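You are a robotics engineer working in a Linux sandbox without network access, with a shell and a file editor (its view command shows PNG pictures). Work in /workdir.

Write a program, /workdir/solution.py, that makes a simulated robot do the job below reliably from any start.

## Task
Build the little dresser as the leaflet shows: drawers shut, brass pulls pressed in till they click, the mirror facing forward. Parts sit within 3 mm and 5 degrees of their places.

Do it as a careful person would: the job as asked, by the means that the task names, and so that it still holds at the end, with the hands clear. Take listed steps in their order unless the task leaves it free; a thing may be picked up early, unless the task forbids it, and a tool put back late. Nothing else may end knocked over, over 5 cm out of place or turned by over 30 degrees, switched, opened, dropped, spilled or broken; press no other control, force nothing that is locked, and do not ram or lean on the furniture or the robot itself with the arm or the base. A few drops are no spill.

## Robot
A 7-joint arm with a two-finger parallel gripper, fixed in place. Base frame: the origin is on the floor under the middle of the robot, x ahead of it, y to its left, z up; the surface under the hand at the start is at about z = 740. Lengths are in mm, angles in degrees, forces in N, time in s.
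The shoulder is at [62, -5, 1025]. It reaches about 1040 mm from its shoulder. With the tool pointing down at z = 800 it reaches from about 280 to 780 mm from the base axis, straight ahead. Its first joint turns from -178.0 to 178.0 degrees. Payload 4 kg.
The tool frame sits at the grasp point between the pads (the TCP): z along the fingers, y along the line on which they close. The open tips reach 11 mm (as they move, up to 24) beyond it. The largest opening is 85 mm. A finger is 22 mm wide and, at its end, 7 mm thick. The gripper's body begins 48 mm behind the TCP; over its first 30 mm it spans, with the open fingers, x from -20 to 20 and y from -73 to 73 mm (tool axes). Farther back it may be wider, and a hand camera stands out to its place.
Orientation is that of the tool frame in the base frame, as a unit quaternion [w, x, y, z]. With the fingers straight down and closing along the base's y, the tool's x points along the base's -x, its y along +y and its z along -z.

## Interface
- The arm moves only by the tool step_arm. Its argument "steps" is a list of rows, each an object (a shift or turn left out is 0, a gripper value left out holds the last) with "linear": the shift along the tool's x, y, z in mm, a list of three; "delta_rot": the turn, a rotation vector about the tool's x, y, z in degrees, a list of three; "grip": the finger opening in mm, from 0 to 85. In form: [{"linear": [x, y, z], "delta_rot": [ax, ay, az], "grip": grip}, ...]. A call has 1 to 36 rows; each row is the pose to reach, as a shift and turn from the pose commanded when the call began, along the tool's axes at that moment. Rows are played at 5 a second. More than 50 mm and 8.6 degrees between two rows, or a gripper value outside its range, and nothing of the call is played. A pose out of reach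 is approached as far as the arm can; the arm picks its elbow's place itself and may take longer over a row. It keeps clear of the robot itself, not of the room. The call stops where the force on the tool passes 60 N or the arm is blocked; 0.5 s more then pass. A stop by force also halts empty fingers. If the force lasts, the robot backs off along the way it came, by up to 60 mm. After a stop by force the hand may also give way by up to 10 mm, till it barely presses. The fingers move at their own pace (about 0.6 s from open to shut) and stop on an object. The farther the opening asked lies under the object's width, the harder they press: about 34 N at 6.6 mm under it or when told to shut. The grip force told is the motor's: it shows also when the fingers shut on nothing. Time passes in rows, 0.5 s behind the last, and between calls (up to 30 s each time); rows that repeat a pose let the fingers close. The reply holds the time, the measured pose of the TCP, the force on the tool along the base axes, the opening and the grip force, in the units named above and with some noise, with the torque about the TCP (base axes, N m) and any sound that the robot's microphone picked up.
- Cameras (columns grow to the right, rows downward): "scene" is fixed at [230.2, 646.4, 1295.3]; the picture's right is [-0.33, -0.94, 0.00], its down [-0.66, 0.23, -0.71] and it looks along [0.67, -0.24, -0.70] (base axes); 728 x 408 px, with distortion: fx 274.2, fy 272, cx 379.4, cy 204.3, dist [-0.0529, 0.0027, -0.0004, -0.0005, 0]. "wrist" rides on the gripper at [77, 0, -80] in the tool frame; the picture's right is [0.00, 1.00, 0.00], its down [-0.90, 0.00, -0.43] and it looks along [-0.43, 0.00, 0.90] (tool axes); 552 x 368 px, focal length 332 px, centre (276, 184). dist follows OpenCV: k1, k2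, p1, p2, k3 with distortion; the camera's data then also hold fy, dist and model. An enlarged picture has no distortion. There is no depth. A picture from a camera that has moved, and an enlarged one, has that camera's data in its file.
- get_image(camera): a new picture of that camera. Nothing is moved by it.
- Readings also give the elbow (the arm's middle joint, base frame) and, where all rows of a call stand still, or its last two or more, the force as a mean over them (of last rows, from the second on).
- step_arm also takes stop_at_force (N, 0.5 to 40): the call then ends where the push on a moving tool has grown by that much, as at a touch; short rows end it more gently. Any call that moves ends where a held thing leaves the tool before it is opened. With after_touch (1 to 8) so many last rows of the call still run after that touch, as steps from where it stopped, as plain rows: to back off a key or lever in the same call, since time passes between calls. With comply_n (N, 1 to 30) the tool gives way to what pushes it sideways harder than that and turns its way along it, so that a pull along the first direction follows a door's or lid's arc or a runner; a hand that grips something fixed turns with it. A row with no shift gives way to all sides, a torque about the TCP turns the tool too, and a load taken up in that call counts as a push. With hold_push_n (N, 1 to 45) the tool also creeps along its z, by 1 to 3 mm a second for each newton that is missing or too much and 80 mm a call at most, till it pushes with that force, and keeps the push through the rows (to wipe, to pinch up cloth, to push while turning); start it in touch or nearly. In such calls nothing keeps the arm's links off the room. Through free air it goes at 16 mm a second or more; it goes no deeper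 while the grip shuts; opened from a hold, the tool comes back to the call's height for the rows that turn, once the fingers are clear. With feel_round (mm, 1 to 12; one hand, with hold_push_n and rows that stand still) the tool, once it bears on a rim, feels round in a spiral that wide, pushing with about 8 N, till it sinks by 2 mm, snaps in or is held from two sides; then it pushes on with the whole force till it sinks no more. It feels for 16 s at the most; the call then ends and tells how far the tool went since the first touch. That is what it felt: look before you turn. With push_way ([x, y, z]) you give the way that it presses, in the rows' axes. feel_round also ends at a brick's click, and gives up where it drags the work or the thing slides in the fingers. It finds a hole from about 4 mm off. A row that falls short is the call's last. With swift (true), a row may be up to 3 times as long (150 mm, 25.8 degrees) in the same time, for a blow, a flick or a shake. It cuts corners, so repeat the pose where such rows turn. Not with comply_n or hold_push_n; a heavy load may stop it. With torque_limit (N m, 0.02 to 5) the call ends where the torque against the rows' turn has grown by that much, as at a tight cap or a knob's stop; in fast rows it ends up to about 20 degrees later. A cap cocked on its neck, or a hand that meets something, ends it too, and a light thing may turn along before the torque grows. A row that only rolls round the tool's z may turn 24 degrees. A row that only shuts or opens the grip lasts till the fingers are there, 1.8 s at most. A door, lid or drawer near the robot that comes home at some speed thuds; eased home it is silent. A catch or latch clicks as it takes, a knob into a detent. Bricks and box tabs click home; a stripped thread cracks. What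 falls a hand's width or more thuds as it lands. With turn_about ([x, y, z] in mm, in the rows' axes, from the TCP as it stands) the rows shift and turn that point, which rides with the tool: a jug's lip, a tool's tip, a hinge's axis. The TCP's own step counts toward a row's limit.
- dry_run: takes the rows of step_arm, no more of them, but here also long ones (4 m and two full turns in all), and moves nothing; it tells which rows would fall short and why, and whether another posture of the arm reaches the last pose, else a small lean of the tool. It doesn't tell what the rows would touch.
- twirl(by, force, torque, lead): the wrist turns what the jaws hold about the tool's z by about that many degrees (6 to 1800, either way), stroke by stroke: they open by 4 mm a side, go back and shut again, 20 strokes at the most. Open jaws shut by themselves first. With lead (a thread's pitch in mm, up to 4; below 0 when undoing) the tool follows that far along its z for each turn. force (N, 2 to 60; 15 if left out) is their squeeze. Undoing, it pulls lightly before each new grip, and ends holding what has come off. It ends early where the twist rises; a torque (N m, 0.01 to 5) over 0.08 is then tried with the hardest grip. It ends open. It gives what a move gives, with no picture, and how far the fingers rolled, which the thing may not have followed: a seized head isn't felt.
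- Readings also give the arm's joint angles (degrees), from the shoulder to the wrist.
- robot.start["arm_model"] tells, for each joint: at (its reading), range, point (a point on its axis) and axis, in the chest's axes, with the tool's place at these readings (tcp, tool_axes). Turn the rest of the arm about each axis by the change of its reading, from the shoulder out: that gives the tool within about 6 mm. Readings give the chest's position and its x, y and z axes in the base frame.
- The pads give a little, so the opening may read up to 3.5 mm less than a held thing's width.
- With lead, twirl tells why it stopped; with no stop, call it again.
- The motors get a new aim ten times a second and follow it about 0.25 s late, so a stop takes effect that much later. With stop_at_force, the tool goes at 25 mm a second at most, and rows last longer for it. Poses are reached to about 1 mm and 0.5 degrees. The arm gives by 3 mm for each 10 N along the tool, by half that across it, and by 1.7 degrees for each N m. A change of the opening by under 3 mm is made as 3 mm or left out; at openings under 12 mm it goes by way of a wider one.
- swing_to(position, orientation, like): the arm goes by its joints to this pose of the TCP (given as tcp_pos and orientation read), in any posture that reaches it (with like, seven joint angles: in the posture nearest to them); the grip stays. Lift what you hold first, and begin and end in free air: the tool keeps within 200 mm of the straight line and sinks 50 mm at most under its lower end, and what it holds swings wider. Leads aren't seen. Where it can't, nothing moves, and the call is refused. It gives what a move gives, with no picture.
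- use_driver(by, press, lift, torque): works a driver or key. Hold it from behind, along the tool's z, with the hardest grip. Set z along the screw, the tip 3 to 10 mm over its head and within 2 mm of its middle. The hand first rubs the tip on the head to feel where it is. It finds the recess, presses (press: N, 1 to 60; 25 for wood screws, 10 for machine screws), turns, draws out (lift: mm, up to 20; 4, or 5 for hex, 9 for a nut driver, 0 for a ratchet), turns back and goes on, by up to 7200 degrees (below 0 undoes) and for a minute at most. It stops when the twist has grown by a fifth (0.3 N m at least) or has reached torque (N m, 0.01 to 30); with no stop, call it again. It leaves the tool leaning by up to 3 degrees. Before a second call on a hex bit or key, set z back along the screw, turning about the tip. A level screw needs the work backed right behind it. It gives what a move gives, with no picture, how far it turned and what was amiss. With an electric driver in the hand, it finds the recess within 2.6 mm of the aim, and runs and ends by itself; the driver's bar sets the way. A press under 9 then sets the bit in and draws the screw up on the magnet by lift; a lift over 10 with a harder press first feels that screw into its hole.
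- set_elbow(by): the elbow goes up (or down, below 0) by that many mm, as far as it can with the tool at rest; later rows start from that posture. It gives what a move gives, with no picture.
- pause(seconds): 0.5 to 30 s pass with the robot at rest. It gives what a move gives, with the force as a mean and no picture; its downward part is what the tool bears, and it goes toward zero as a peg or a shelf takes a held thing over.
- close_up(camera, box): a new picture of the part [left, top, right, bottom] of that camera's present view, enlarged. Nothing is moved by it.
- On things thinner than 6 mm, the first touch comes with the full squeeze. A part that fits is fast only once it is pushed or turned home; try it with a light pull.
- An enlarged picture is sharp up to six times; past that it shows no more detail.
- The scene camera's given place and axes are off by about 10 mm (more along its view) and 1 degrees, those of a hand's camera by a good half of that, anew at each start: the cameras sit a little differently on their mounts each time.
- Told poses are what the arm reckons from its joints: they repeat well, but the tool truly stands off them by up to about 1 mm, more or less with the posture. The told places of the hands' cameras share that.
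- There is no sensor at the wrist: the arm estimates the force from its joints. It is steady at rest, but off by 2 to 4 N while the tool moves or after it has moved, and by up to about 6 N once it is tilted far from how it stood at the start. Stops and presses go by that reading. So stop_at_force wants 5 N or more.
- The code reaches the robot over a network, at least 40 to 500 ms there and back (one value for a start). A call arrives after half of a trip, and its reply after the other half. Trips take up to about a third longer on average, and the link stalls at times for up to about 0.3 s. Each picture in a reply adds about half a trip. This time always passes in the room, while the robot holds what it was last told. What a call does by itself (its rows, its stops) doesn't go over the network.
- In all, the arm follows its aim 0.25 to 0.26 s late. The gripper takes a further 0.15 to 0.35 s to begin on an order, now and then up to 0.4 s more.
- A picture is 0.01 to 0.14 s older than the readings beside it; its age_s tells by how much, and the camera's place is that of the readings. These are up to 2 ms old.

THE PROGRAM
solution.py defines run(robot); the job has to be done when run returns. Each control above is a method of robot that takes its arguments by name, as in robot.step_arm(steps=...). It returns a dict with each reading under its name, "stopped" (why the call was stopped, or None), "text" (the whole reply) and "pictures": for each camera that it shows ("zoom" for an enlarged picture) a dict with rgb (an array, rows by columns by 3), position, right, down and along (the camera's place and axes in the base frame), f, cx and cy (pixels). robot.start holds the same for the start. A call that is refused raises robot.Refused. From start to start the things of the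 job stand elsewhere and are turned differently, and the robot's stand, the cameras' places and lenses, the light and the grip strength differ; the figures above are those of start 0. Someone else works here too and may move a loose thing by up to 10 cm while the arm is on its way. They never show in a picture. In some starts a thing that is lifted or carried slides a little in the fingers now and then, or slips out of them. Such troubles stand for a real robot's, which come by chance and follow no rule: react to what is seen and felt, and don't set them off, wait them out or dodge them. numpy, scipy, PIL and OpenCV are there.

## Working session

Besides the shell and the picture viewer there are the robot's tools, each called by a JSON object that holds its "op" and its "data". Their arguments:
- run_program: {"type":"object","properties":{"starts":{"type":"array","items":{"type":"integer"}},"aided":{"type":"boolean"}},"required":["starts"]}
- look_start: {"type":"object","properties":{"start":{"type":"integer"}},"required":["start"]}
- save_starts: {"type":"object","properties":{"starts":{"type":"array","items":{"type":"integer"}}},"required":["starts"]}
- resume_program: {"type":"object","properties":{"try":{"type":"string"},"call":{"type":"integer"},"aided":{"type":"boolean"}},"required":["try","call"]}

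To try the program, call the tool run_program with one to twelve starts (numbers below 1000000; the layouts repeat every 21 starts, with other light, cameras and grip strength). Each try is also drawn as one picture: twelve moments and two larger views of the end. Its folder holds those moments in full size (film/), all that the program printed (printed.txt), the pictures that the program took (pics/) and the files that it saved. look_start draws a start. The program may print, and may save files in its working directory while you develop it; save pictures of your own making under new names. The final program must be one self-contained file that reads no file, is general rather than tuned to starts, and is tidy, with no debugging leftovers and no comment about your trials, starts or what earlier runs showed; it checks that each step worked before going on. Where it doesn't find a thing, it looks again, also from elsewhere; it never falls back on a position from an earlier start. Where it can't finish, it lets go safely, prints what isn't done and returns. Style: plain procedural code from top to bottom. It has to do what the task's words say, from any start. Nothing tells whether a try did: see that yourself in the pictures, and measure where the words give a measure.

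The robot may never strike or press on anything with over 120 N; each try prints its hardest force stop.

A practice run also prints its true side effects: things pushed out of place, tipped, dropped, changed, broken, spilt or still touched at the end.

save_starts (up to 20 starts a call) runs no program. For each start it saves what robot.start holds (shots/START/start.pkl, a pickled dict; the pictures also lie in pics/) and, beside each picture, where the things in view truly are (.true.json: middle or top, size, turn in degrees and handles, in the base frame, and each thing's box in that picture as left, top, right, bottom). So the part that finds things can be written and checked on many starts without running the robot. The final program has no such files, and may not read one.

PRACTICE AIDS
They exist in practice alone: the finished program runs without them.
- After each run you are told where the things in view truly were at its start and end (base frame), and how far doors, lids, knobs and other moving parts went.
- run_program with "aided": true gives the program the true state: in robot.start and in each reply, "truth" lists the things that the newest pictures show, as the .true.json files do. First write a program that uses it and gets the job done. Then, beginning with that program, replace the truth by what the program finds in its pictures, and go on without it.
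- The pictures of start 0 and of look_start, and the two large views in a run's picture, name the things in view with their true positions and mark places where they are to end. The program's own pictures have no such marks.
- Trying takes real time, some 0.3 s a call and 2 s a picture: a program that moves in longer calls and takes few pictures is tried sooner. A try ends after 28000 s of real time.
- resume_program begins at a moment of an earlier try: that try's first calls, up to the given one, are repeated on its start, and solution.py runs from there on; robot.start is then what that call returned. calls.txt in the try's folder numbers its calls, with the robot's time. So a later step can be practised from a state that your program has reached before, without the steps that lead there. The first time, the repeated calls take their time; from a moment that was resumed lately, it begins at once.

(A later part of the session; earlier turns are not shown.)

```bash
cd /workdir && cat src/g_job.py
```

```text
# ---------------------------------------------------------------- measuring at close range

# How far a part may sit off its place in the dresser, or in its stand: shifts, then turns.
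PLAY = {"left side": (0.4, 0.4, 0.2, 0.1, 0.5, 0.3), "right side": (0.4, 0.4, 0.2, 0.1, 0.5, 0.3),
        "back": (0.5, 0.4, 0.3, 0.3, 0.1, 0.2), "drawer": (0.8, 0.6, 0.4, 0.2, 0.1, 0.3),
        "top": (0.5, 0.5, 0.3, 0.1, 0.1, 0.3), "pull": (0.3, 0.5, 0.3, 0.3, 0.3, 0.3),
        "post": (0.3, 0.3, 0.2, 1.5, 1.5, 1), "mirror": (1.5, 0.5, 0.3, 2, 0.2, 0.4)}
STOCK_PLAY = {"left side": (0.6, 2, 0.3, 0.2, 1, 0.4), "right side": (0.6, 2, 0.3, 0.2, 1, 0.4),
              "back": (3, 1, 0.3, 4, 0.1, 0.6), "mirror": (3, 1, 0.3, 3, 0.1, 0.6),
              "post": (0.5, 0.5, 0.2, 2, 2, 1.5)}


def zoom_on(view, points, margin=15):
    """An enlarged view of these points."""
    pixels = pixels_of(view, points)
    size = np.array(view.free.shape[::-1], float)
    low, high = np.clip(pixels.min(0) - margin, 0, size), np.clip(pixels.max(0) + margin, 0, size)
    half = size * np.clip(((high - low) / size).max(), 0.25, 0.6) / 2
    middle = np.clip((low + high) / 2, half, size - half)
    return look(box=list(np.r_[middle - half, middle + half]))


def brass_share(name, frame, view):
    """How much of a pull at this pose shows as brass."""
    points = apply(frame, SKINS["pull"][0])
    at = pixel_index(view, pixels_of(view, 0.8 * points + 0.2 * middle_of(name, frame)))
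    return view.colours[at][view.free[at], BRASS].sum() / max(view.free[at].sum(), 100)


def sight_pull(name, view):
    """Measures a pull that lies in its pocket or on the table; tells whether it is there."""
    frame = state.poses[name]
    if stand_of(name) == name:
        pivot, spread = shift(*middle_of(name)), np.array([6, 2, 0, 0, 0, 12])
        if name not in state.stances:
            spread = np.array([1, 1, 0.2, 2, 2, 2])
        view = zoom_on(view, corners_of(name, frame), 40)
        for scale in (1, 0.15):
            frame = climb(name, frame, [clues(name, view)], pivot, scale * spread, 10, most=4000)[0]
        note(name, frame)
    return brass_share(name, frame, view) > 0.5


def sight_stock(name):
    """Measures a waiting part from above it; tells whether it is still about where it was."""
    stand, kind = stand_of(name), kind_of(name)
    views = [look()]
    if stand != name and not refine(stand, views):
        if not find_again(stand):
            raise Trouble(f"the {stand} is not to be found")
        return False
    if kind == "pull":
        there = sight_pull(name, views[0])
    elif stand == name and name in state.stances and state.stances[name][2, 2] > 0.99:
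        there = refine(name, views)
        if not there and find_again(name):
            return False
    else:
        views.append(zoom_on(views[0], corners_of(name, state.poses[name])))
        spread = STOCK_PLAY[kind] if stand != name and state.stances[name][2, 2] > 0.99 else (
            (1, 1, 1, 0.6, 0.6, 0.6) if name not in state.stances else (2.5, 2.5, 2.5, 2, 2, 2))
        frame, share, _ = fit(name, state.poses[name], views, spread)
        there = share > 0.4
        note(name, frame)
    if not there:
        lose(name, state.poses[name])
        raise Trouble(f"the {name} is not where it was")
    return True


def sight_dresser(name, views):
    """Measures the dresser, and the parts that are to take this one in."""
    frame, share, _ = fit("plinth", state.poses["plinth"], views, (1.5, 1.5, 0.5, 0.15, 0.15, 0.7))
    if share < 0.45:
        raise Trouble("the dresser is not where it was")
    note("plinth", frame)
    for host in hosts_of(name):
        if host != "plinth":
            note(host, fit(host, state.poses[host], views, PLAY[kind_of(host)])[0])


def nearest_foot(name, view):
    """The lowest of the held part's edge points that the view shows."""
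    points = apply(state.poses[name], EDGES[kind_of(name)][0] + EDGES[kind_of(name)][2])
    points = points[view.free[pixel_index(view, pixels_of(view, points))]
                    & (cast(camera_of(view)[:3, 3], points, {name: state.poses[name]})[0] > 0.999)]
    return points[points[:, 2] < points[:, 2].min(initial=1e6) + 10]


def sight_held(name, thorough):
    """Measures how the part sits in the fingers; gives the views.

    A thorough look also finds it where it has slid or turned between the pads.
    """
    views = [look()]
    if kind_of(name) == "pull":
        return views
    tool = views[0].tool
    pads = tool @ shift(z=8)
    droop = 1.2 if kind_of(name) == "drawer" else 0.3
    if thorough:
        along = np.cross(tool[:3, 1], (0, 0, 1))
        starts = [shift(*(aside * along - (0, 0, down))) @ tool
                  for down, aside in product((0, 5, 10, 15, 20), (0, -5, 5))]
        starts += [pads @ turn(y=by) @ inverse(pads) @ tool for by in (-8, -5, -2.5, 2.5, 5, 8)]
        frames = [fit(name, start @ state.taken, views, (2, 0.7, 2 if i else 0.6, droop, 0.5, 0.3), pads)[0]
                  for i, start in enumerate(starts)]
        best = np.argmax([proof(name, frame, views[0]) + 2.5 * (i == 0) for i, frame in enumerate(frames)])
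        if best or apart(tool @ state.taken, frames[0])[0] > 2:
            state.taken = centred(inverse(tool) @ frames[best], state.hold)
            state.poses[name] = tool @ state.taken
    foot = nearest_foot(name, views[0])
    if kind_of(name) not in BULKY and len(foot):
        views.append(zoom_on(views[0], foot, 60))
    frame, share, _ = fit(name, tool @ state.taken, views, (1.2, 0.7, 0.6, droop, 0.5, 0.3), pads)
    state.grasp, state.poses[name] = inverse(tool) @ frame, frame
    if not thorough and share < state.share - 0.1:
        return sight_held(name, True)
    state.share = share
    return views


# ---------------------------------------------------------------- handling the parts

BULKY = ("drawer", "top")
NUDGES = ((0, 0), (0, 0), (0, -1.5), (0, 1.5), (1.3, -0.7), (-1.3, -0.7), (1.3, 0.7), (-1.3, 0.7))


def go_to(goal, *later):
    if not travel(goal, *later):
        raise Trouble("no clear way for the arm")


def centred(grasp, hold):
    """The grasp nearest to this one in which the part lies flat between the pads, as in the hold."""
    miss = offset(np.eye(4), grasp @ hold.tool)
    return pose((miss[0], state.pad_middle, miss[2]), miss[3:] * (0, 1, 0)) @ inverse(hold.tool)


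def take(name, hold):
    """Takes a part up; tells whether it was still about where the hold was planned for."""
    grip(max(60, hold.opening))
    planned = picking(name, straightened(name), hold)
    go_to(*planned)
    if not sight_stock(name) or apart(planned[1], straightened(name) @ hold.tool)[0] > 10:
        return False
    above, on, lifted = picking(name, straightened(name), hold)
    grip(hold.opening)
    if creep(on @ shift(z=-20), 8, pace=5) > 2.5 or creep(on, 7) > 2.5:
        slide(above)
        raise Trouble(f"the fingers were stopped on their way to the {name}")
    if abs(grip(0) - hold.width + 1) > 3:
        grip(hold.opening)
        slide(above)
        raise Trouble(f"the fingers missed the {name}")
    state.grasp = state.taken = centred(inverse(measured()) @ straightened(name), hold)
    move_to_stand(name, None, state.poses[name])
    state.held, state.hold = name, hold
    if creep(shift(z=lifted[2, 3] - on[2, 3]) @ state.aim, 20, pace=4) > 3:
        raise Trouble(f"the {name} does not come free")
    return True


def let_go(name, stand):
    """Opens the fingers and draws the hand back."""
    state.held = None
    move_to_stand(name, stand, measured() @ state.grasp)
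    grip(state.hold.opening)
    creep(state.aim @ shift(z=-HOVER), 12, pace=5)


def wriggle(name, pose_at, start, end, way, swing):
    """Feeds the held part in slowly, swinging it a little to all sides; tells whether it went."""
    middle = shift(*middle_of(name))
    tools = []
    for i, out in enumerate(np.arange(start, end, -0.125)):
        aside = np.zeros(3)
        aside[way == 0] = swing * np.sin(2 * np.pi * i / np.array([11, 8]))
        wobble = pose(aside, (0, 0, 0.55 * np.sin(2 * np.pi * i / 6.3)))
        tools.append(pose_at(out) @ middle @ wobble @ inverse(middle) @ inverse(state.grasp))
    return follow(tools, stop_at_force=7)


def set_down(name, rest):
    """Brings the held part to a resting place and lets go."""
    spot = inverse(state.poses[rest.stand]) @ rest.frame if rest.stand else None
    depth = HANDLING[kind_of(name)].lift if rest.stand else 0

    def pose_at(out):
        return shift(z=out) @ (upright(state.poses[rest.stand]) @ spot if rest.stand else rest.frame)

    def tool(out):
        return pose_at(out) @ inverse(state.grasp)

    go_to(tool(depth + 35), tool(0))
    for attempt in range(4):
        if kind_of(name) != "pull":
            views = sight_held(name, True)
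            if rest.stand:
                refine(rest.stand, views)
        if creep(tool(depth + 5), 6, pace=4) < 2 or not rest.stand:
            if attempt:
                wriggle(name, lambda out: pose_at(out), depth + 2, depth - 4, np.array([0, 0, 1]), attempt / 2)
            if creep(tool(-2.5), 5, pace=1) < 7 or not rest.stand:
                slide(shift(z=0.7) @ state.aim)
                let_go(name, rest.stand)
                frame = shift(z=pose_at(0)[2, 3] - state.poses[name][2, 3]) @ state.poses[name]
                note(name, tidied(name, frame))
                state.stances[name] = rest.stance @ inverse(frame) @ state.poses[name]
                return
        slide(tool(depth + 12), 3)
    raise Trouble(f"the {name} could not be set down")


def still_out(name):
    """How far the held part still is from its place, along its way in."""
    return (inverse(place_of(name)) @ measured() @ state.grasp)[:3, 3] @ HANDLING[kind_of(name)].way


def press_home(name, tool):
    """Pushes the held pull into its hole; tells whether it clicked."""
    creep(tool(-1), 8, pace=1.5)
    for out in range(-3, -12, -2):
        if "snap" in state.sounds or still_out(name) > 5 or np.linalg.norm(state.reply["wrist_force"]) > 14:
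            break
        slide(tool(out), 2)
    return "snap" in state.sounds


def push_home(name, tool):
    """Pushes the held part home; tells whether it got there.

    A wide part that meets something at one end turns between the pads before any force is felt.
    """
    if kind_of(name) in ("back", "top", "mirror"):
        before = state.grasp
        creep(tool(max(HANDLING[kind_of(name)].looks[-1] - 21, -1.5)), 7, pace=1.5)
        sight_held(name, True)
        if abs(offset(inverse(before), inverse(state.grasp))[4]) > 1.8:
            return False
    return creep(tool(-2.5), 8, pace=2) < 6


def put_in(name, chosen):
    """Brings the held part to its place, pushes it home and lets go."""
    how = HANDLING[kind_of(name)]
    aside = np.zeros(3)

    def pose_at(out):
        return on_way_in(name, out) @ shift(*aside) @ chosen.spin

    def tool(out):
        return pose_at(out) @ inverse(state.grasp)

    def sight(thorough):
        views = sight_held(name, thorough)
        if kind_of(name) not in BULKY:
            sight_dresser(name, views)

    go_to(*(lane_of(name) @ chosen.spin @ inverse(state.grasp)))
    sight(True)
    for out in how.looks[1:]:
        if creep(tool(out), 6, pace=3) > 2:
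            raise Trouble(f"the {name} met something on its way in")
        sight(False)
    state.sounds = ""
    for attempt, aside[how.way == 0] in enumerate(NUDGES):
        mouth = how.looks[-1] - 5
        creep(tool(mouth + 3), 7)
        if attempt or kind_of(name) in ("back", "mirror"):
            wriggle(name, pose_at, mouth + 2, mouth - 3.5, how.way, 1.0 if attempt else 0.3)
        if (press_home if kind_of(name) == "pull" else push_home)(name, tool):
            return let_go(name, "plinth")
        slide(state.aim @ state.grasp @ inverse(chosen.spin) @ shift(*(how.looks[-1] - still_out(name)) * how.way)
              @ chosen.spin @ inverse(state.grasp), 3)
        sight(True)
    slide(tool(how.looks[0]), 3)
    raise Trouble(f"the {name} does not go into its place")


def check(name):
    """Looks whether a part that was let go sits in its place."""
    views = [look()]
    note(name, place_of(name))
    sight_dresser(name, views)
    if kind_of(name) == "pull":
        share = brass_share(name, place_of(name), views[0])
    else:
        frame, share, _ = fit(name, place_of(name), views, np.maximum(PLAY[kind_of(name)], 0.7))
        note(name, frame)
    if share < 0.45:
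        lose(name, state.poses[name])
        raise Trouble(f"the {name} does not show in its place")


# ---------------------------------------------------------------- the job

def prepare():
    """Finds the kit, and how the camera sits on the hand."""
    state.white = white_of(state.robot.start["pictures"]["wrist"]["rgb"])
    views = survey()
    calibrate()
    for name in LOOSE[1:]:
        if name in state.poses:
            refine(name, [best_view(middle_of(name, state.poses[name]), views)], (6, 6, 0.5, 0.1, 0.1, 1.5))
    state.outline = np.concatenate([corners_of(name, frame)[:, :2] for name, frame in state.poses.items()])
    choose_front()


def preview(name):
    """Measures the dresser from near the pose in which a bulky part will hide it."""
    above = (place_of(name) @ (shift(z=60) if name == "top" else shift(y=35, z=100))
             @ ways_in(name, name)[0].hold.tool)
    sight_dresser(name, views_from([shift(z=up) @ above for up in (30, 0, 60)], 1))


def withdraw():
    """Draws the hand back and up."""
    if not state.held:
        grip(max(state.reply["gripper_width"], 30))
        creep(state.aim @ shift(z=-30), 12, pace=5)
    creep(waypoint(state.aim, state.table + (270 if not state.held else 0), 900)
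          if not state.held else shift(z=50) @ state.aim, 15, pace=5)


def recover():
    """Empties the hand, finds what is missing, and measures the things on the table anew."""
    withdraw()
    if state.held:
        look()
        chosen = detour(state.held, hold=hold_of(inverse(state.grasp), state.hold.width, state.hold.opening, 0))
        if chosen.merit < HOPELESS:
            raise Trouble(f"there is no place to set the {state.held} down")
        set_down(state.held, chosen.rest)
    for name in list(state.lost):
        seek(name)
    views = views_of(middle_of("plinth", state.poses["plinth"]), 450, 2)
    if not refine("plinth", views, (6, 6, 0.5, 0.1, 0.1, 3)) and not find_again("plinth"):
        raise Trouble("the dresser is not to be found")


def advance(name):
    """Makes one move towards having a part in its place."""
    part, chosen = plan(name)
    if chosen.merit < HOPELESS:
        raise Trouble(f"there is no way to take the {part}")
    if kind_of(name) in BULKY and not chosen.rest:
        preview(name)
    if take(part, chosen.hold):
        if chosen.rest:
            set_down(part, chosen.rest)
        else:
            put_in(name, chosen)
            check(name)


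def build(name):
    """Gets a part into its place, trying anew after a mishap."""
    troubled = False
    for _ in range(12):
        try:
            if troubled:
                recover()
            troubled = False
            advance(name)
            if stand_of(name) == "plinth":
                return
        except Trouble as trouble:
            print(f"At the {name}: {trouble}.")
            troubled = True
    raise Trouble(f"the {name} could not be put in")


def run(robot):
    begin(robot)
    prepare()
    for name in STEPS:
        build(name)
```

```bash
cd /workdir && cat src/d_sight.py
```

```text
# ---------------------------------------------------------------- seeing

# Each colour as a line of points (log red/green, log green/blue), with the table's grey at zero.
HUES = {GREY: [(-0.01, 0), (0.03, 0.04)], GREEN: [(-0.11, 0.06), (-0.45, 0.25)],
        RED: [(0.36, 0.1), (0.58, 0.3), (0.68, 0.6), (0.85, 1.4)],
        PALE: [(0.17, 0.26), (0.27, 0.42), (0.36, 0.4), (0.42, 0.6)],
        PURPLE: [(0.4, -0.15), (1.2, -0.3)], BRASS: [(0.17, 0.6), (0.3, 1.0), (0.45, 1.7)]}


def colour_table():
    """How likely each colour is, over a grid of hues in steps of 0.02 from -1."""
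    grid = np.stack(np.meshgrid(*2 * [np.arange(150) * 0.02 - 1], indexing="ij"), 2)
    distance = []
    for line in HUES.values():
        points = np.concatenate([np.linspace(a, b, 20) for a, b in zip(line, line[1:])])
        distance.append(np.linalg.norm((grid[:, :, None] - points) * (1, 0.7), axis=3).min(2))
    likely = np.exp((np.min(distance, 0) - distance) / 0.025)
    likely /= likely.sum(0)
    return np.stack([*likely, np.full((150, 150), 0.5)], 2).astype(np.float32)


def colour_at(boxes, points):
    """The colour of the box that each point lies in, or -1."""
    inside = ((points[:, None] > boxes[:, 0:6:2]) & (points[:, None] < boxes[:, 1:6:2])).all(2)
    return np.where(inside.any(1), boxes[inside.argmax(1), 6], -1)


def box_edges(boxes):
    """Points on the outer edges and colour borders: places, ways, ways out, and edge numbers."""
    found = [np.zeros((0, 9))]
    for box, axis, i, j in product(boxes, range(3), (0, 1), (0, 1)):
        u, v = (axis + 1) % 3, (axis + 2) % 3
        low, high = box[2 * axis] + 1, box[2 * axis + 1] - 1
        count = int((high - low) / 1.5)
        points = np.zeros((max(count, 0), 3))
        points[:, axis] = low + (np.arange(count) + 0.5) / max(count, 1) * (high - low)
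        points[:, u], points[:, v] = box[2 * u + i], box[2 * v + j]
        corners = np.array([0.3 * (a * np.eye(3)[u] + b * np.eye(3)[v])
                            for a, b in product((-1, 1), repeat=2)])
        around = np.array([colour_at(boxes, points + corner) for corner in corners])
        filled = (around >= 0).sum(0)
        keep = (filled == 1) | ((filled < 4) & (around > box[6]).any(0))
        found.append(np.c_[points, np.tile(np.eye(3)[axis], (len(points), 1)),
                           (around < 0).T @ corners][keep])
    points, ways, outward = np.split(np.concatenate(found), 3, axis=1)
    numbers = np.unique(np.c_[points * (1 - ways), outward].round(1), axis=0, return_inverse=True)[1]
    return points, ways, outward, numbers.ravel()


def box_skin(boxes):
    """Points spread over the outer faces: places, normals as long as their areas, and colours."""
    found = []
    for box, axis, end in product(boxes, range(3), (0, 1)):
        low, size = box[0:6:2], box[1:6:2] - box[0:6:2]
        area = size.prod() / size[axis]
        count = int(4 * np.sqrt(area)) + 1
        shares = np.insert((np.arange(1, count + 1)[:, None] * (0.7549, 0.5698)) % 1, axis, end, 1)
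        points, normal = low + shares * size, (2 * end - 1) * np.eye(3)[axis]
        rows = np.c_[points, np.tile([*normal * area / count, box[6]], (count, 1))]
        found.append(rows[colour_at(boxes, points + 0.1 * normal) < 0])
    rows = np.concatenate(found)
    return rows[:, :3], rows[:, 3:6], rows[:, 6].astype(int)


COLOUR_TABLE = colour_table()
SKINS = {kind: box_skin(boxes) for kind, boxes in BOXES.items()}
# A pull is round: it has no edges to go by.
EDGES = {kind: box_edges(boxes[:0] if kind == "pull" else boxes) for kind, boxes in BOXES.items()}


def hues(rgb):
    logs = np.log(cv2.GaussianBlur(rgb.astype(np.float32), (0, 0), 0.7) + 6)
    return logs[..., :2] - logs[..., 1:]


def white_of(rgb):
    """The hue of the grey things in a picture."""
    all_hues = hues(rgb)[rgb.min(2) > 50]
    white = np.array([0, 0.05])
    for width in (0.12, 0.08, 0.05):
        white = np.median(all_hues[np.abs(all_hues - white).max(1) < width], 0)
    return white


def project(view, points):
    """The pixels of points that are given in the camera's frame."""
    return view.centre + view.focus * points[..., :2] / np.maximum(points[..., 2:], 1)


def view_of(shot):
    """A picture with its camera, its colours and its gradients; the fingers are blanked out."""
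    told = pose(shot["position"])
    told[:3, :3] = Rotation.from_matrix(np.c_[shot["right"], shot["down"], shot["along"]]).as_matrix()
    view = SimpleNamespace(told=told, tool=told @ inverse(MOUNT), focus=shot["f"], rgb=shot["rgb"],
                           centre=np.array([shot["cx"], shot["cy"]]) - 0.5)
    covered = np.zeros(view.rgb.shape[:2], np.uint8)
    for box in hand_boxes(state.reply["gripper_width"]):
        if box[4] > -60:
            corners = apply(inverse(MOUNT @ state.camera_error), list(product(*box[:6].reshape(3, 2))))
            cv2.fillConvexPoly(covered, cv2.convexHull(project(view, corners).astype(np.int32)), 1)
    view.free = cv2.dilate(covered, np.ones((7, 7), np.uint8)) == 0
    view.free[[0, 1, -2, -1]] = view.free[:, [0, 1, -2, -1]] = False
    cells = np.clip((hues(view.rgb) - state.white + 1.01) / 0.02, 0, 149).astype(int)
    view.colours = COLOUR_TABLE[cells[..., 0], cells[..., 1]]
    view.colours[~view.free] = 0.4
    smooth = cv2.GaussianBlur(view.rgb.astype(np.float32), (0, 0), 0.6)
    level = cv2.GaussianBlur(smooth.mean(2), (0, 0), 6)[..., None] + 25
    view.slopes = [cv2.Scharr(smooth, -1, *order) / 32 / level * view.free[..., None]
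                   for order in ((1, 0), (0, 1))]
    return view


def look(box=None):
    """A view from the hand camera, or an enlarged part of it."""
    if box is None:
        view = view_of(state.robot.get_image(camera="wrist")["pictures"]["wrist"])
    else:
        view = view_of(state.robot.close_up(camera="wrist", box=box)["pictures"]["zoom"])
    state.aim = view.tool
    if state.held:
        state.poses[state.held] = view.tool @ state.grasp
    return view


def camera_of(view):
    return view.told @ state.camera_error


def pixels_of(view, points):
    return project(view, apply(inverse(camera_of(view)), points))


def rays_of(view, pixels):
    """The points that these pixels show at a depth of 1."""
    flat = (np.reshape(pixels, (-1, 2)) - view.centre) / view.focus
    return apply(camera_of(view), np.c_[flat, np.ones(len(flat))])


def pixel_index(view, pixels):
    """Row and column of the nearest pixels; those outside fall on the blanked border."""
    spots = np.clip(np.rint(pixels), 0, np.array(view.free.shape[::-1]) - 1).astype(int)
    return spots[..., 1], spots[..., 0]


def cast(eye, points, things):
    """Where rays from the eye through the points first hit (1 is at the point), and what colour."""
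    rays = points - eye
    first = np.where(rays[:, 2] < 0, (state.table - 2 - eye[2]) / np.minimum(rays[:, 2], -1e-6), 1e6)
    colour = np.full(len(rays), GREY)
    for name, frame in things.items():
        boxes = boxes_of(name)
        start, ways = apply(inverse(frame), eye), rays @ frame[:3, :3] + 1e-9
        low, high = ((boxes[:, i:6:2] - start) / ways[:, None] for i in (0, 1))
        enter, leave = np.minimum(low, high).max(2), np.maximum(low, high).min(2)
        enter[(enter >= leave) | (enter < 0)] = np.inf
        nearer = enter.min(1) < first
        first[nearer], colour[nearer] = enter.min(1)[nearer], boxes[enter.argmin(1), 6][nearer]
    return first, colour


def things_near(point, distance=260):
    return {name: frame for name, frame in state.poses.items()
            if np.linalg.norm(frame[:2, 3] - point[:2]) < distance or name == state.held}


def edge_lines(name, things, view, reach):
    """Short search lines across those edges of one of the things that should show in a view.

    Along each line, `evidence` tells how well an edge between the expected colours shows.
    """
    points, ways, outward, numbers = EDGES[kind_of(name)]
    camera, frame = camera_of(view), things[name]
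    seen = apply(inverse(camera) @ frame, points)
    pixels = project(view, seen)
    along = project(view, apply(inverse(camera) @ frame, points + ways)) - pixels
    length = np.linalg.norm(along, axis=1) + 1e-9
    spaced = np.diff(np.floor(np.cumsum(np.minimum(length * 1.5 / 5, 1))), prepend=0) > 0
    keep = np.nonzero(spaced & view.free[pixel_index(view, pixels)] & (seen[:, 2] > 30))[0]
    keep = keep[cast(camera[:3, 3], apply(frame, (points + outward)[keep]), things)[0] > 0.999]
    if len(keep) < 4:
        return None
    seen, pixels, along = seen[keep], pixels[keep], along[keep] / length[keep, None]
    edge = numbers[keep] + 1000 * list(things).index(name)
    normal = along[:, ::-1] * (-1, 1)

    probes = pixels + np.array([-3.5, -1.2, 1.2, 3.5])[:, None, None] * normal
    beyond_a, a, b, beyond_b = cast(camera[:3, 3], rays_of(view, probes), things)[1].reshape(4, -1)
    stride = 0.5 if reach <= 8 else 1.0
    steps = np.arange(-int(reach), int(reach) + 0.1, stride)
    spots = (pixels[:, None] + steps[:, None] * normal[:, None]).astype(np.float32)
    gx, gy = (sum(cv2.remap(slope, (spots + by * along[:, None]).astype(np.float32), None,
                            cv2.INTER_LINEAR) for by in (-1.5, 0, 1.5)) / 3 for slope in view.slopes)
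    across = np.linalg.norm(gx * normal[:, None, :1] + gy * normal[:, None, 1:], axis=2)
    strength = across ** 3 / ((gx ** 2 + gy ** 2).sum(2) + 1e-6)
    before, after = (pixel_index(view, spots + by * normal[:, None]) for by in (-2, 2))
    a0, a1, b0, b1 = (view.colours[(*at, colour[:, None])] for colour in (a, b) for at in (before, after))
    border = np.maximum(a0 * (1 - a1) * (a != GREY)[:, None], b1 * (1 - b0) * (b != GREY)[:, None])
    agreement = np.where((a == b)[:, None], 0.5 * np.maximum(a0, a1), border)
    evidence = strength / (strength + 0.05) * (0.15 + 0.85 * agreement)
    keep = (a != b) | ((a == beyond_a) & (b == beyond_b))
    return SimpleNamespace(view=view, steps=steps, **{key: value[keep] for key, value in dict(
        seen=seen, pixels=pixels, normal=normal, edge=edge,
        strength=strength, evidence=evidence, border=a != b).items()})


def sensitivity(lines, pivot):
    """How many pixels each edge point moves along its line per mm and per degree at the pivot."""
    x, y, z = lines.seen.T
    nx, ny = lines.normal.T
    to_pivot = inverse(pivot) @ camera_of(lines.view)
    way = (np.c_[nx, ny, -(nx * x + ny * y) / z] * (lines.view.focus / z)[:, None]) @ to_pivot[:3, :3].T
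    return np.c_[way, np.radians(np.cross(apply(to_pivot, lines.seen), way))]


def nearest_edges(lines, width):
    """For each line the offset of the likeliest edge, and how much it counts."""
    left, middle, right = lines.strength[:, :-2], lines.strength[:, 1:-1], lines.strength[:, 2:]
    worth = lines.evidence[:, 1:-1] * ((middle >= left) & (middle > right))
    best = np.arange(len(worth)), (worth / (1 + (lines.steps[1:-1] / width) ** 2)).argmax(1)
    fine = 0.5 * (left - right)[best] / np.minimum((left - 2 * middle + right)[best], -1e-9)
    return lines.steps[1:-1][best[1]] + np.clip(fine, -1, 1) * np.diff(lines.steps)[0], worth[best]


def with_riders(name, frame):
    """A thing's pose, with those of the parts that are in it or on it."""
    return {name: frame, **{part: frame @ place for part, place in state.riders.get(name, {}).items()}}


def note(name, frame):
    """Notes where a thing is; what rides on it goes along."""
    state.poses.update(with_riders(name, frame))
    for stand, riders in state.riders.items():
        if name in riders:
            riders[name] = inverse(state.poses[stand]) @ frame


def fit(name, frame, views, spread, pivot=None):
    """Fits a thing's edges to the views, from a guess that may be off by `spread` at the pivot.

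    Gives the pose, the share of the expected edges that were found there, and the matches.
    """
    pivot = frame if pivot is None else pivot
    spread = np.array(spread, float)
    error = np.zeros(6)

    def lines_now(scale):
        group = with_riders(name, moved(pivot, error) @ inverse(pivot) @ frame)
        things = {**things_near(frame[:3, 3]), **group}
        doubt = 2.5 * scale * (spread[:3].max() + 1.5 * spread[3:].max())
        found = [edge_lines(part, things, view, np.clip(doubt * view.focus / np.linalg.norm(
            middle_of(part, place) - view.told[:3, 3]), 5, 60))
            for part, place in group.items() for view in views]
        return [(lines, sensitivity(lines, moved(pivot, error))) for lines in found
                if lines and len(lines.seen)]

    for scale in (1, 0.6, 0.3, 0.12):
        trials = state.random.normal(size=(1200, 6)) * spread * scale
        trials[:300] *= 0.3
        score = -0.5 * (((error + trials) / spread) ** 2).sum(1)
        for lines, slope in lines_now(scale):
            moves = slope @ trials.T
            width = np.maximum(0.3 * moves.std(1), 0.8)[:, None, None]
            fade = 1 + ((lines.steps[:, None] - lines.steps) / width) ** 2
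            cells = np.rint((moves - lines.steps[0]) / np.diff(lines.steps)[0]).astype(int)
            score += 2 * np.take_along_axis((lines.evidence[:, None] / fade).max(2),
                                            np.clip(cells, 0, len(lines.steps) - 1), 1).sum(0)
        error += trials[np.argsort(-score)[:4]].mean(0)

    for width in (2.5, 1.5, 1.2):
        matches = [(lines, slope, *nearest_edges(lines, width)) for lines, slope in lines_now(0)]
        if not matches:
            return frame, 0, []
        slope, gap, worth = (np.concatenate(column) for column in list(zip(*matches))[1:])
        scale = np.concatenate([m[0].view.focus / m[0].seen[:, 2] for m in matches])
        noise = np.hypot(0.5, 0.25 * scale)
        # Each edge may be off as a whole, by its rounding or its lighting.
        edge = np.unique(np.concatenate([m[0].edge for m in matches]), return_inverse=True)[1]
        terms = np.c_[slope, np.eye(edge.max() + 1)[edge] * np.hypot(0.2, 0.2 * scale)[:, None]]
        firmness = np.r_[spread ** -2, np.ones(edge.max() + 1)]
        step = np.zeros(6)
        for _ in range(5):
            weight = 4 * worth / (1 + ((gap - slope @ step) / (width * noise)) ** 2) ** 2
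            step = np.linalg.solve(terms.T * weight @ terms + np.diag(firmness), terms.T @ (weight * gap)
                                   - firmness * np.pad(error, (0, edge.max() + 1)))[:6]
        error += step
    border = np.concatenate([m[0].border for m in matches])
    hit = (np.abs(gap - slope @ step) < 2.2 * noise) & (worth > np.where(border, 0.15, 0.08))
    counts = np.where(border, 1, 0.3)
    return moved(pivot, error) @ inverse(pivot) @ frame, counts @ hit / (counts.sum() + 2), matches


def colour_match(name, frame, view, moves=np.zeros((1, 3)), rays=300):
    """How well a view shows the colours of a thing at this pose, for each of some small shifts."""
    things = with_riders(name, frame)
    targets = []
    for part, place in things.items():
        boxes = boxes_of(part)
        picks = boxes[state.random.integers(len(boxes), size=rays // len(things))]
        targets.append(apply(place, state.random.uniform(picks[:, 0:6:2] - 8, picks[:, 1:6:2] + 8)))
    targets = np.concatenate(targets)
    colour = cast(camera_of(view)[:3, 3], targets, things)[1]
    middle = middle_of(name, frame)
    pixels = pixels_of(view, targets) + (pixels_of(view, middle + moves) - pixels_of(view, middle))[:, None]
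    weight = (colour != GLASS) / np.maximum(np.bincount(colour)[colour], rays / 12)
    return view.colours[(*pixel_index(view, pixels), colour)] @ weight / max(weight.sum(), 2)


def best_view(point, views):
    """The view that shows the surroundings of a point most freely."""
    ring = point + 70 * np.array(list(product((-1, -0.4, 0.4, 1), (-1, -0.4, 0.4, 1), (0,))))
    return max(views, key=lambda view: view.free[pixel_index(view, pixels_of(view, ring))].mean()
               - np.linalg.norm(view.told[:3, 3] - point) / 3000)


def search(name, views, around, radius):
    """A few poses on the table, best first, at which the views show the colours of a thing."""
    rest = RESTING.get(kind_of(name), np.eye(4))
    middle = middle_of(name, rest)
    group = with_riders(name, rest)
    own = np.setdiff1d(np.concatenate([boxes_of(part)[:, 6] for part in group]), (GREY, GLASS))
    others = obstacles(without=[*group, "table", "leaflet"])
    square = np.array(list(product(np.linspace(-1, 1, 9), np.linspace(-1, 1, 9), (0,))))
    found = []
    for x, y in product(np.arange(-radius, radius + 1, 50), repeat=2):
        spot = np.array([around[0] + x, around[1] + y, state.table + middle[2]])
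        if (not 180 < np.linalg.norm((spot - state.shoulder)[:2]) < 950
                or clearance(shift(*spot), np.array([[-1, 1, -1, 1, -99, 1]]), others) < 0):
            continue
        view = best_view(spot, views)
        at = pixel_index(view, pixels_of(view, spot + max(35, middle[2]) * square))
        if (view.colours[at][:, own.astype(int)].sum(1) * view.free[at]).mean() > 0.08:
            for yaw in range(0, 360, 10):
                frame = shift(*spot) @ turn(z=yaw) @ shift(*-middle) @ rest
                scores = colour_match(name, frame, view, 24 * square)
                found.append((scores.max(), shift(*24 * square[scores.argmax()]) @ frame))
    distinct = []
    for score, frame in sorted(found, key=lambda entry: -entry[0]):
        if score < 0.55 or len(distinct) == 4:
            break
        if (all(d > 40 or a > 35 for d, a in (apart(frame, other) for other in distinct))
                and clearance(frame, boxes_of(name), others) > -12):
            distinct.append(frame)
    return distinct


def face_right_way(name, view):
    """Turns the noted top or pull holder half round if its holes or pins show on the other side."""
    def fitness(frame):
        if name == "top":
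            holes = pixels_of(view, apply(frame, list(product((-72, -68, 68, 72), (35, 39), (20,)))))
            return -view.rgb[pixel_index(view, holes)][view.free[pixel_index(view, holes)], 0].mean()
        heads = apply(frame, list(product((-46, -34, -6, 6, 34, 46), (-10, -7), (16,))))
        return view.colours[pixel_index(view, pixels_of(view, heads))][:, BRASS].mean()

    if name in ("top", "pull holder"):
        note(name, max(state.poses[name], state.poses[name] @ turn(z=180), key=fitness))


def find(name, views, around, radius):
    """Looks for a thing on the table and notes its pose; tells whether it was found."""
    best_merit, best = 0.9 if name == "leaflet" else 1.25, None
    for frame in search(name, views, around, radius):
        view = best_view(middle_of(name, frame), views)
        for spread in ((6, 6, 2, 0.4, 0.4, 4), (2, 2, 2, 0.4, 0.4, 1.5)):
            frame, share, _ = fit(name, frame, [view], spread)
        merit = share + colour_match(name, frame, view, rays=2000)[0]
        if merit > best_merit:
            best_merit, best = merit, (frame, view)
    if best:
        note(name, best[0])
        face_right_way(name, best[1])
    return best is not None


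def pad_middle(view):
    """How far beside the TCP the pads' middle shows, by the lines where rubber and metal meet."""
    opening = state.reply["gripper_width"]
    lines = []
    for side in (-1, 1):
        y, z = np.meshgrid(side * (opening / 2 + np.arange(-1, 4.5, 0.1)),
                           tips(opening) - np.arange(10, 30))
        pixels = pixels_of(view, apply(view.tool, np.stack([np.full(y.shape, 11), y, z], 2)))
        light = cv2.remap(view.rgb.mean(2), pixels.astype(np.float32), None, cv2.INTER_CUBIC).mean(0)
        lines.append(np.average(y[0], weights=np.maximum(np.gradient(light), 1e-3) ** 3))
    return np.mean(lines)


def solve_camera(sightings, plinth):
    """The camera's error on its mount and the plinth's pose that suit the fits of all views."""
    def misses(x):
        found = []
        for frame, (lines, _, gap, worth) in sightings:
            to_camera = inverse(moved(lines.view.told, x[:6])) @ moved(plinth, x[6:])
            seen = apply(to_camera @ inverse(frame) @ camera_of(lines.view), lines.seen)
            miss = ((project(lines.view, seen) - lines.pixels) * lines.normal).sum(1) - gap
            found.append(miss * np.sqrt(worth))
        return found

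    spread = np.array([3, 3, 3, 0.3, 0.3, 0.3, 20, 20, 0.5, 0.03, 0.03, 5])
    x = least_squares(lambda x: np.concatenate([*misses(x), x / spread]), np.zeros(12),
                      loss="soft_l1", f_scale=0.7).x
    return moved(np.eye(4), x[:6]), moved(plinth, x[6:]), max(np.median(np.abs(m)) for m in misses(x))


def upright(frame):
    return shift(*frame[:3, 3]) @ turn(z=bearing(frame[:3, 0]))


def resting(name, frame):
    """The nearest pose in which the thing rests on the table."""
    return (shift(z=state.table - frame[2, 3]) @ upright(frame)
            @ RESTING.get(kind_of(name), np.eye(4)))
```

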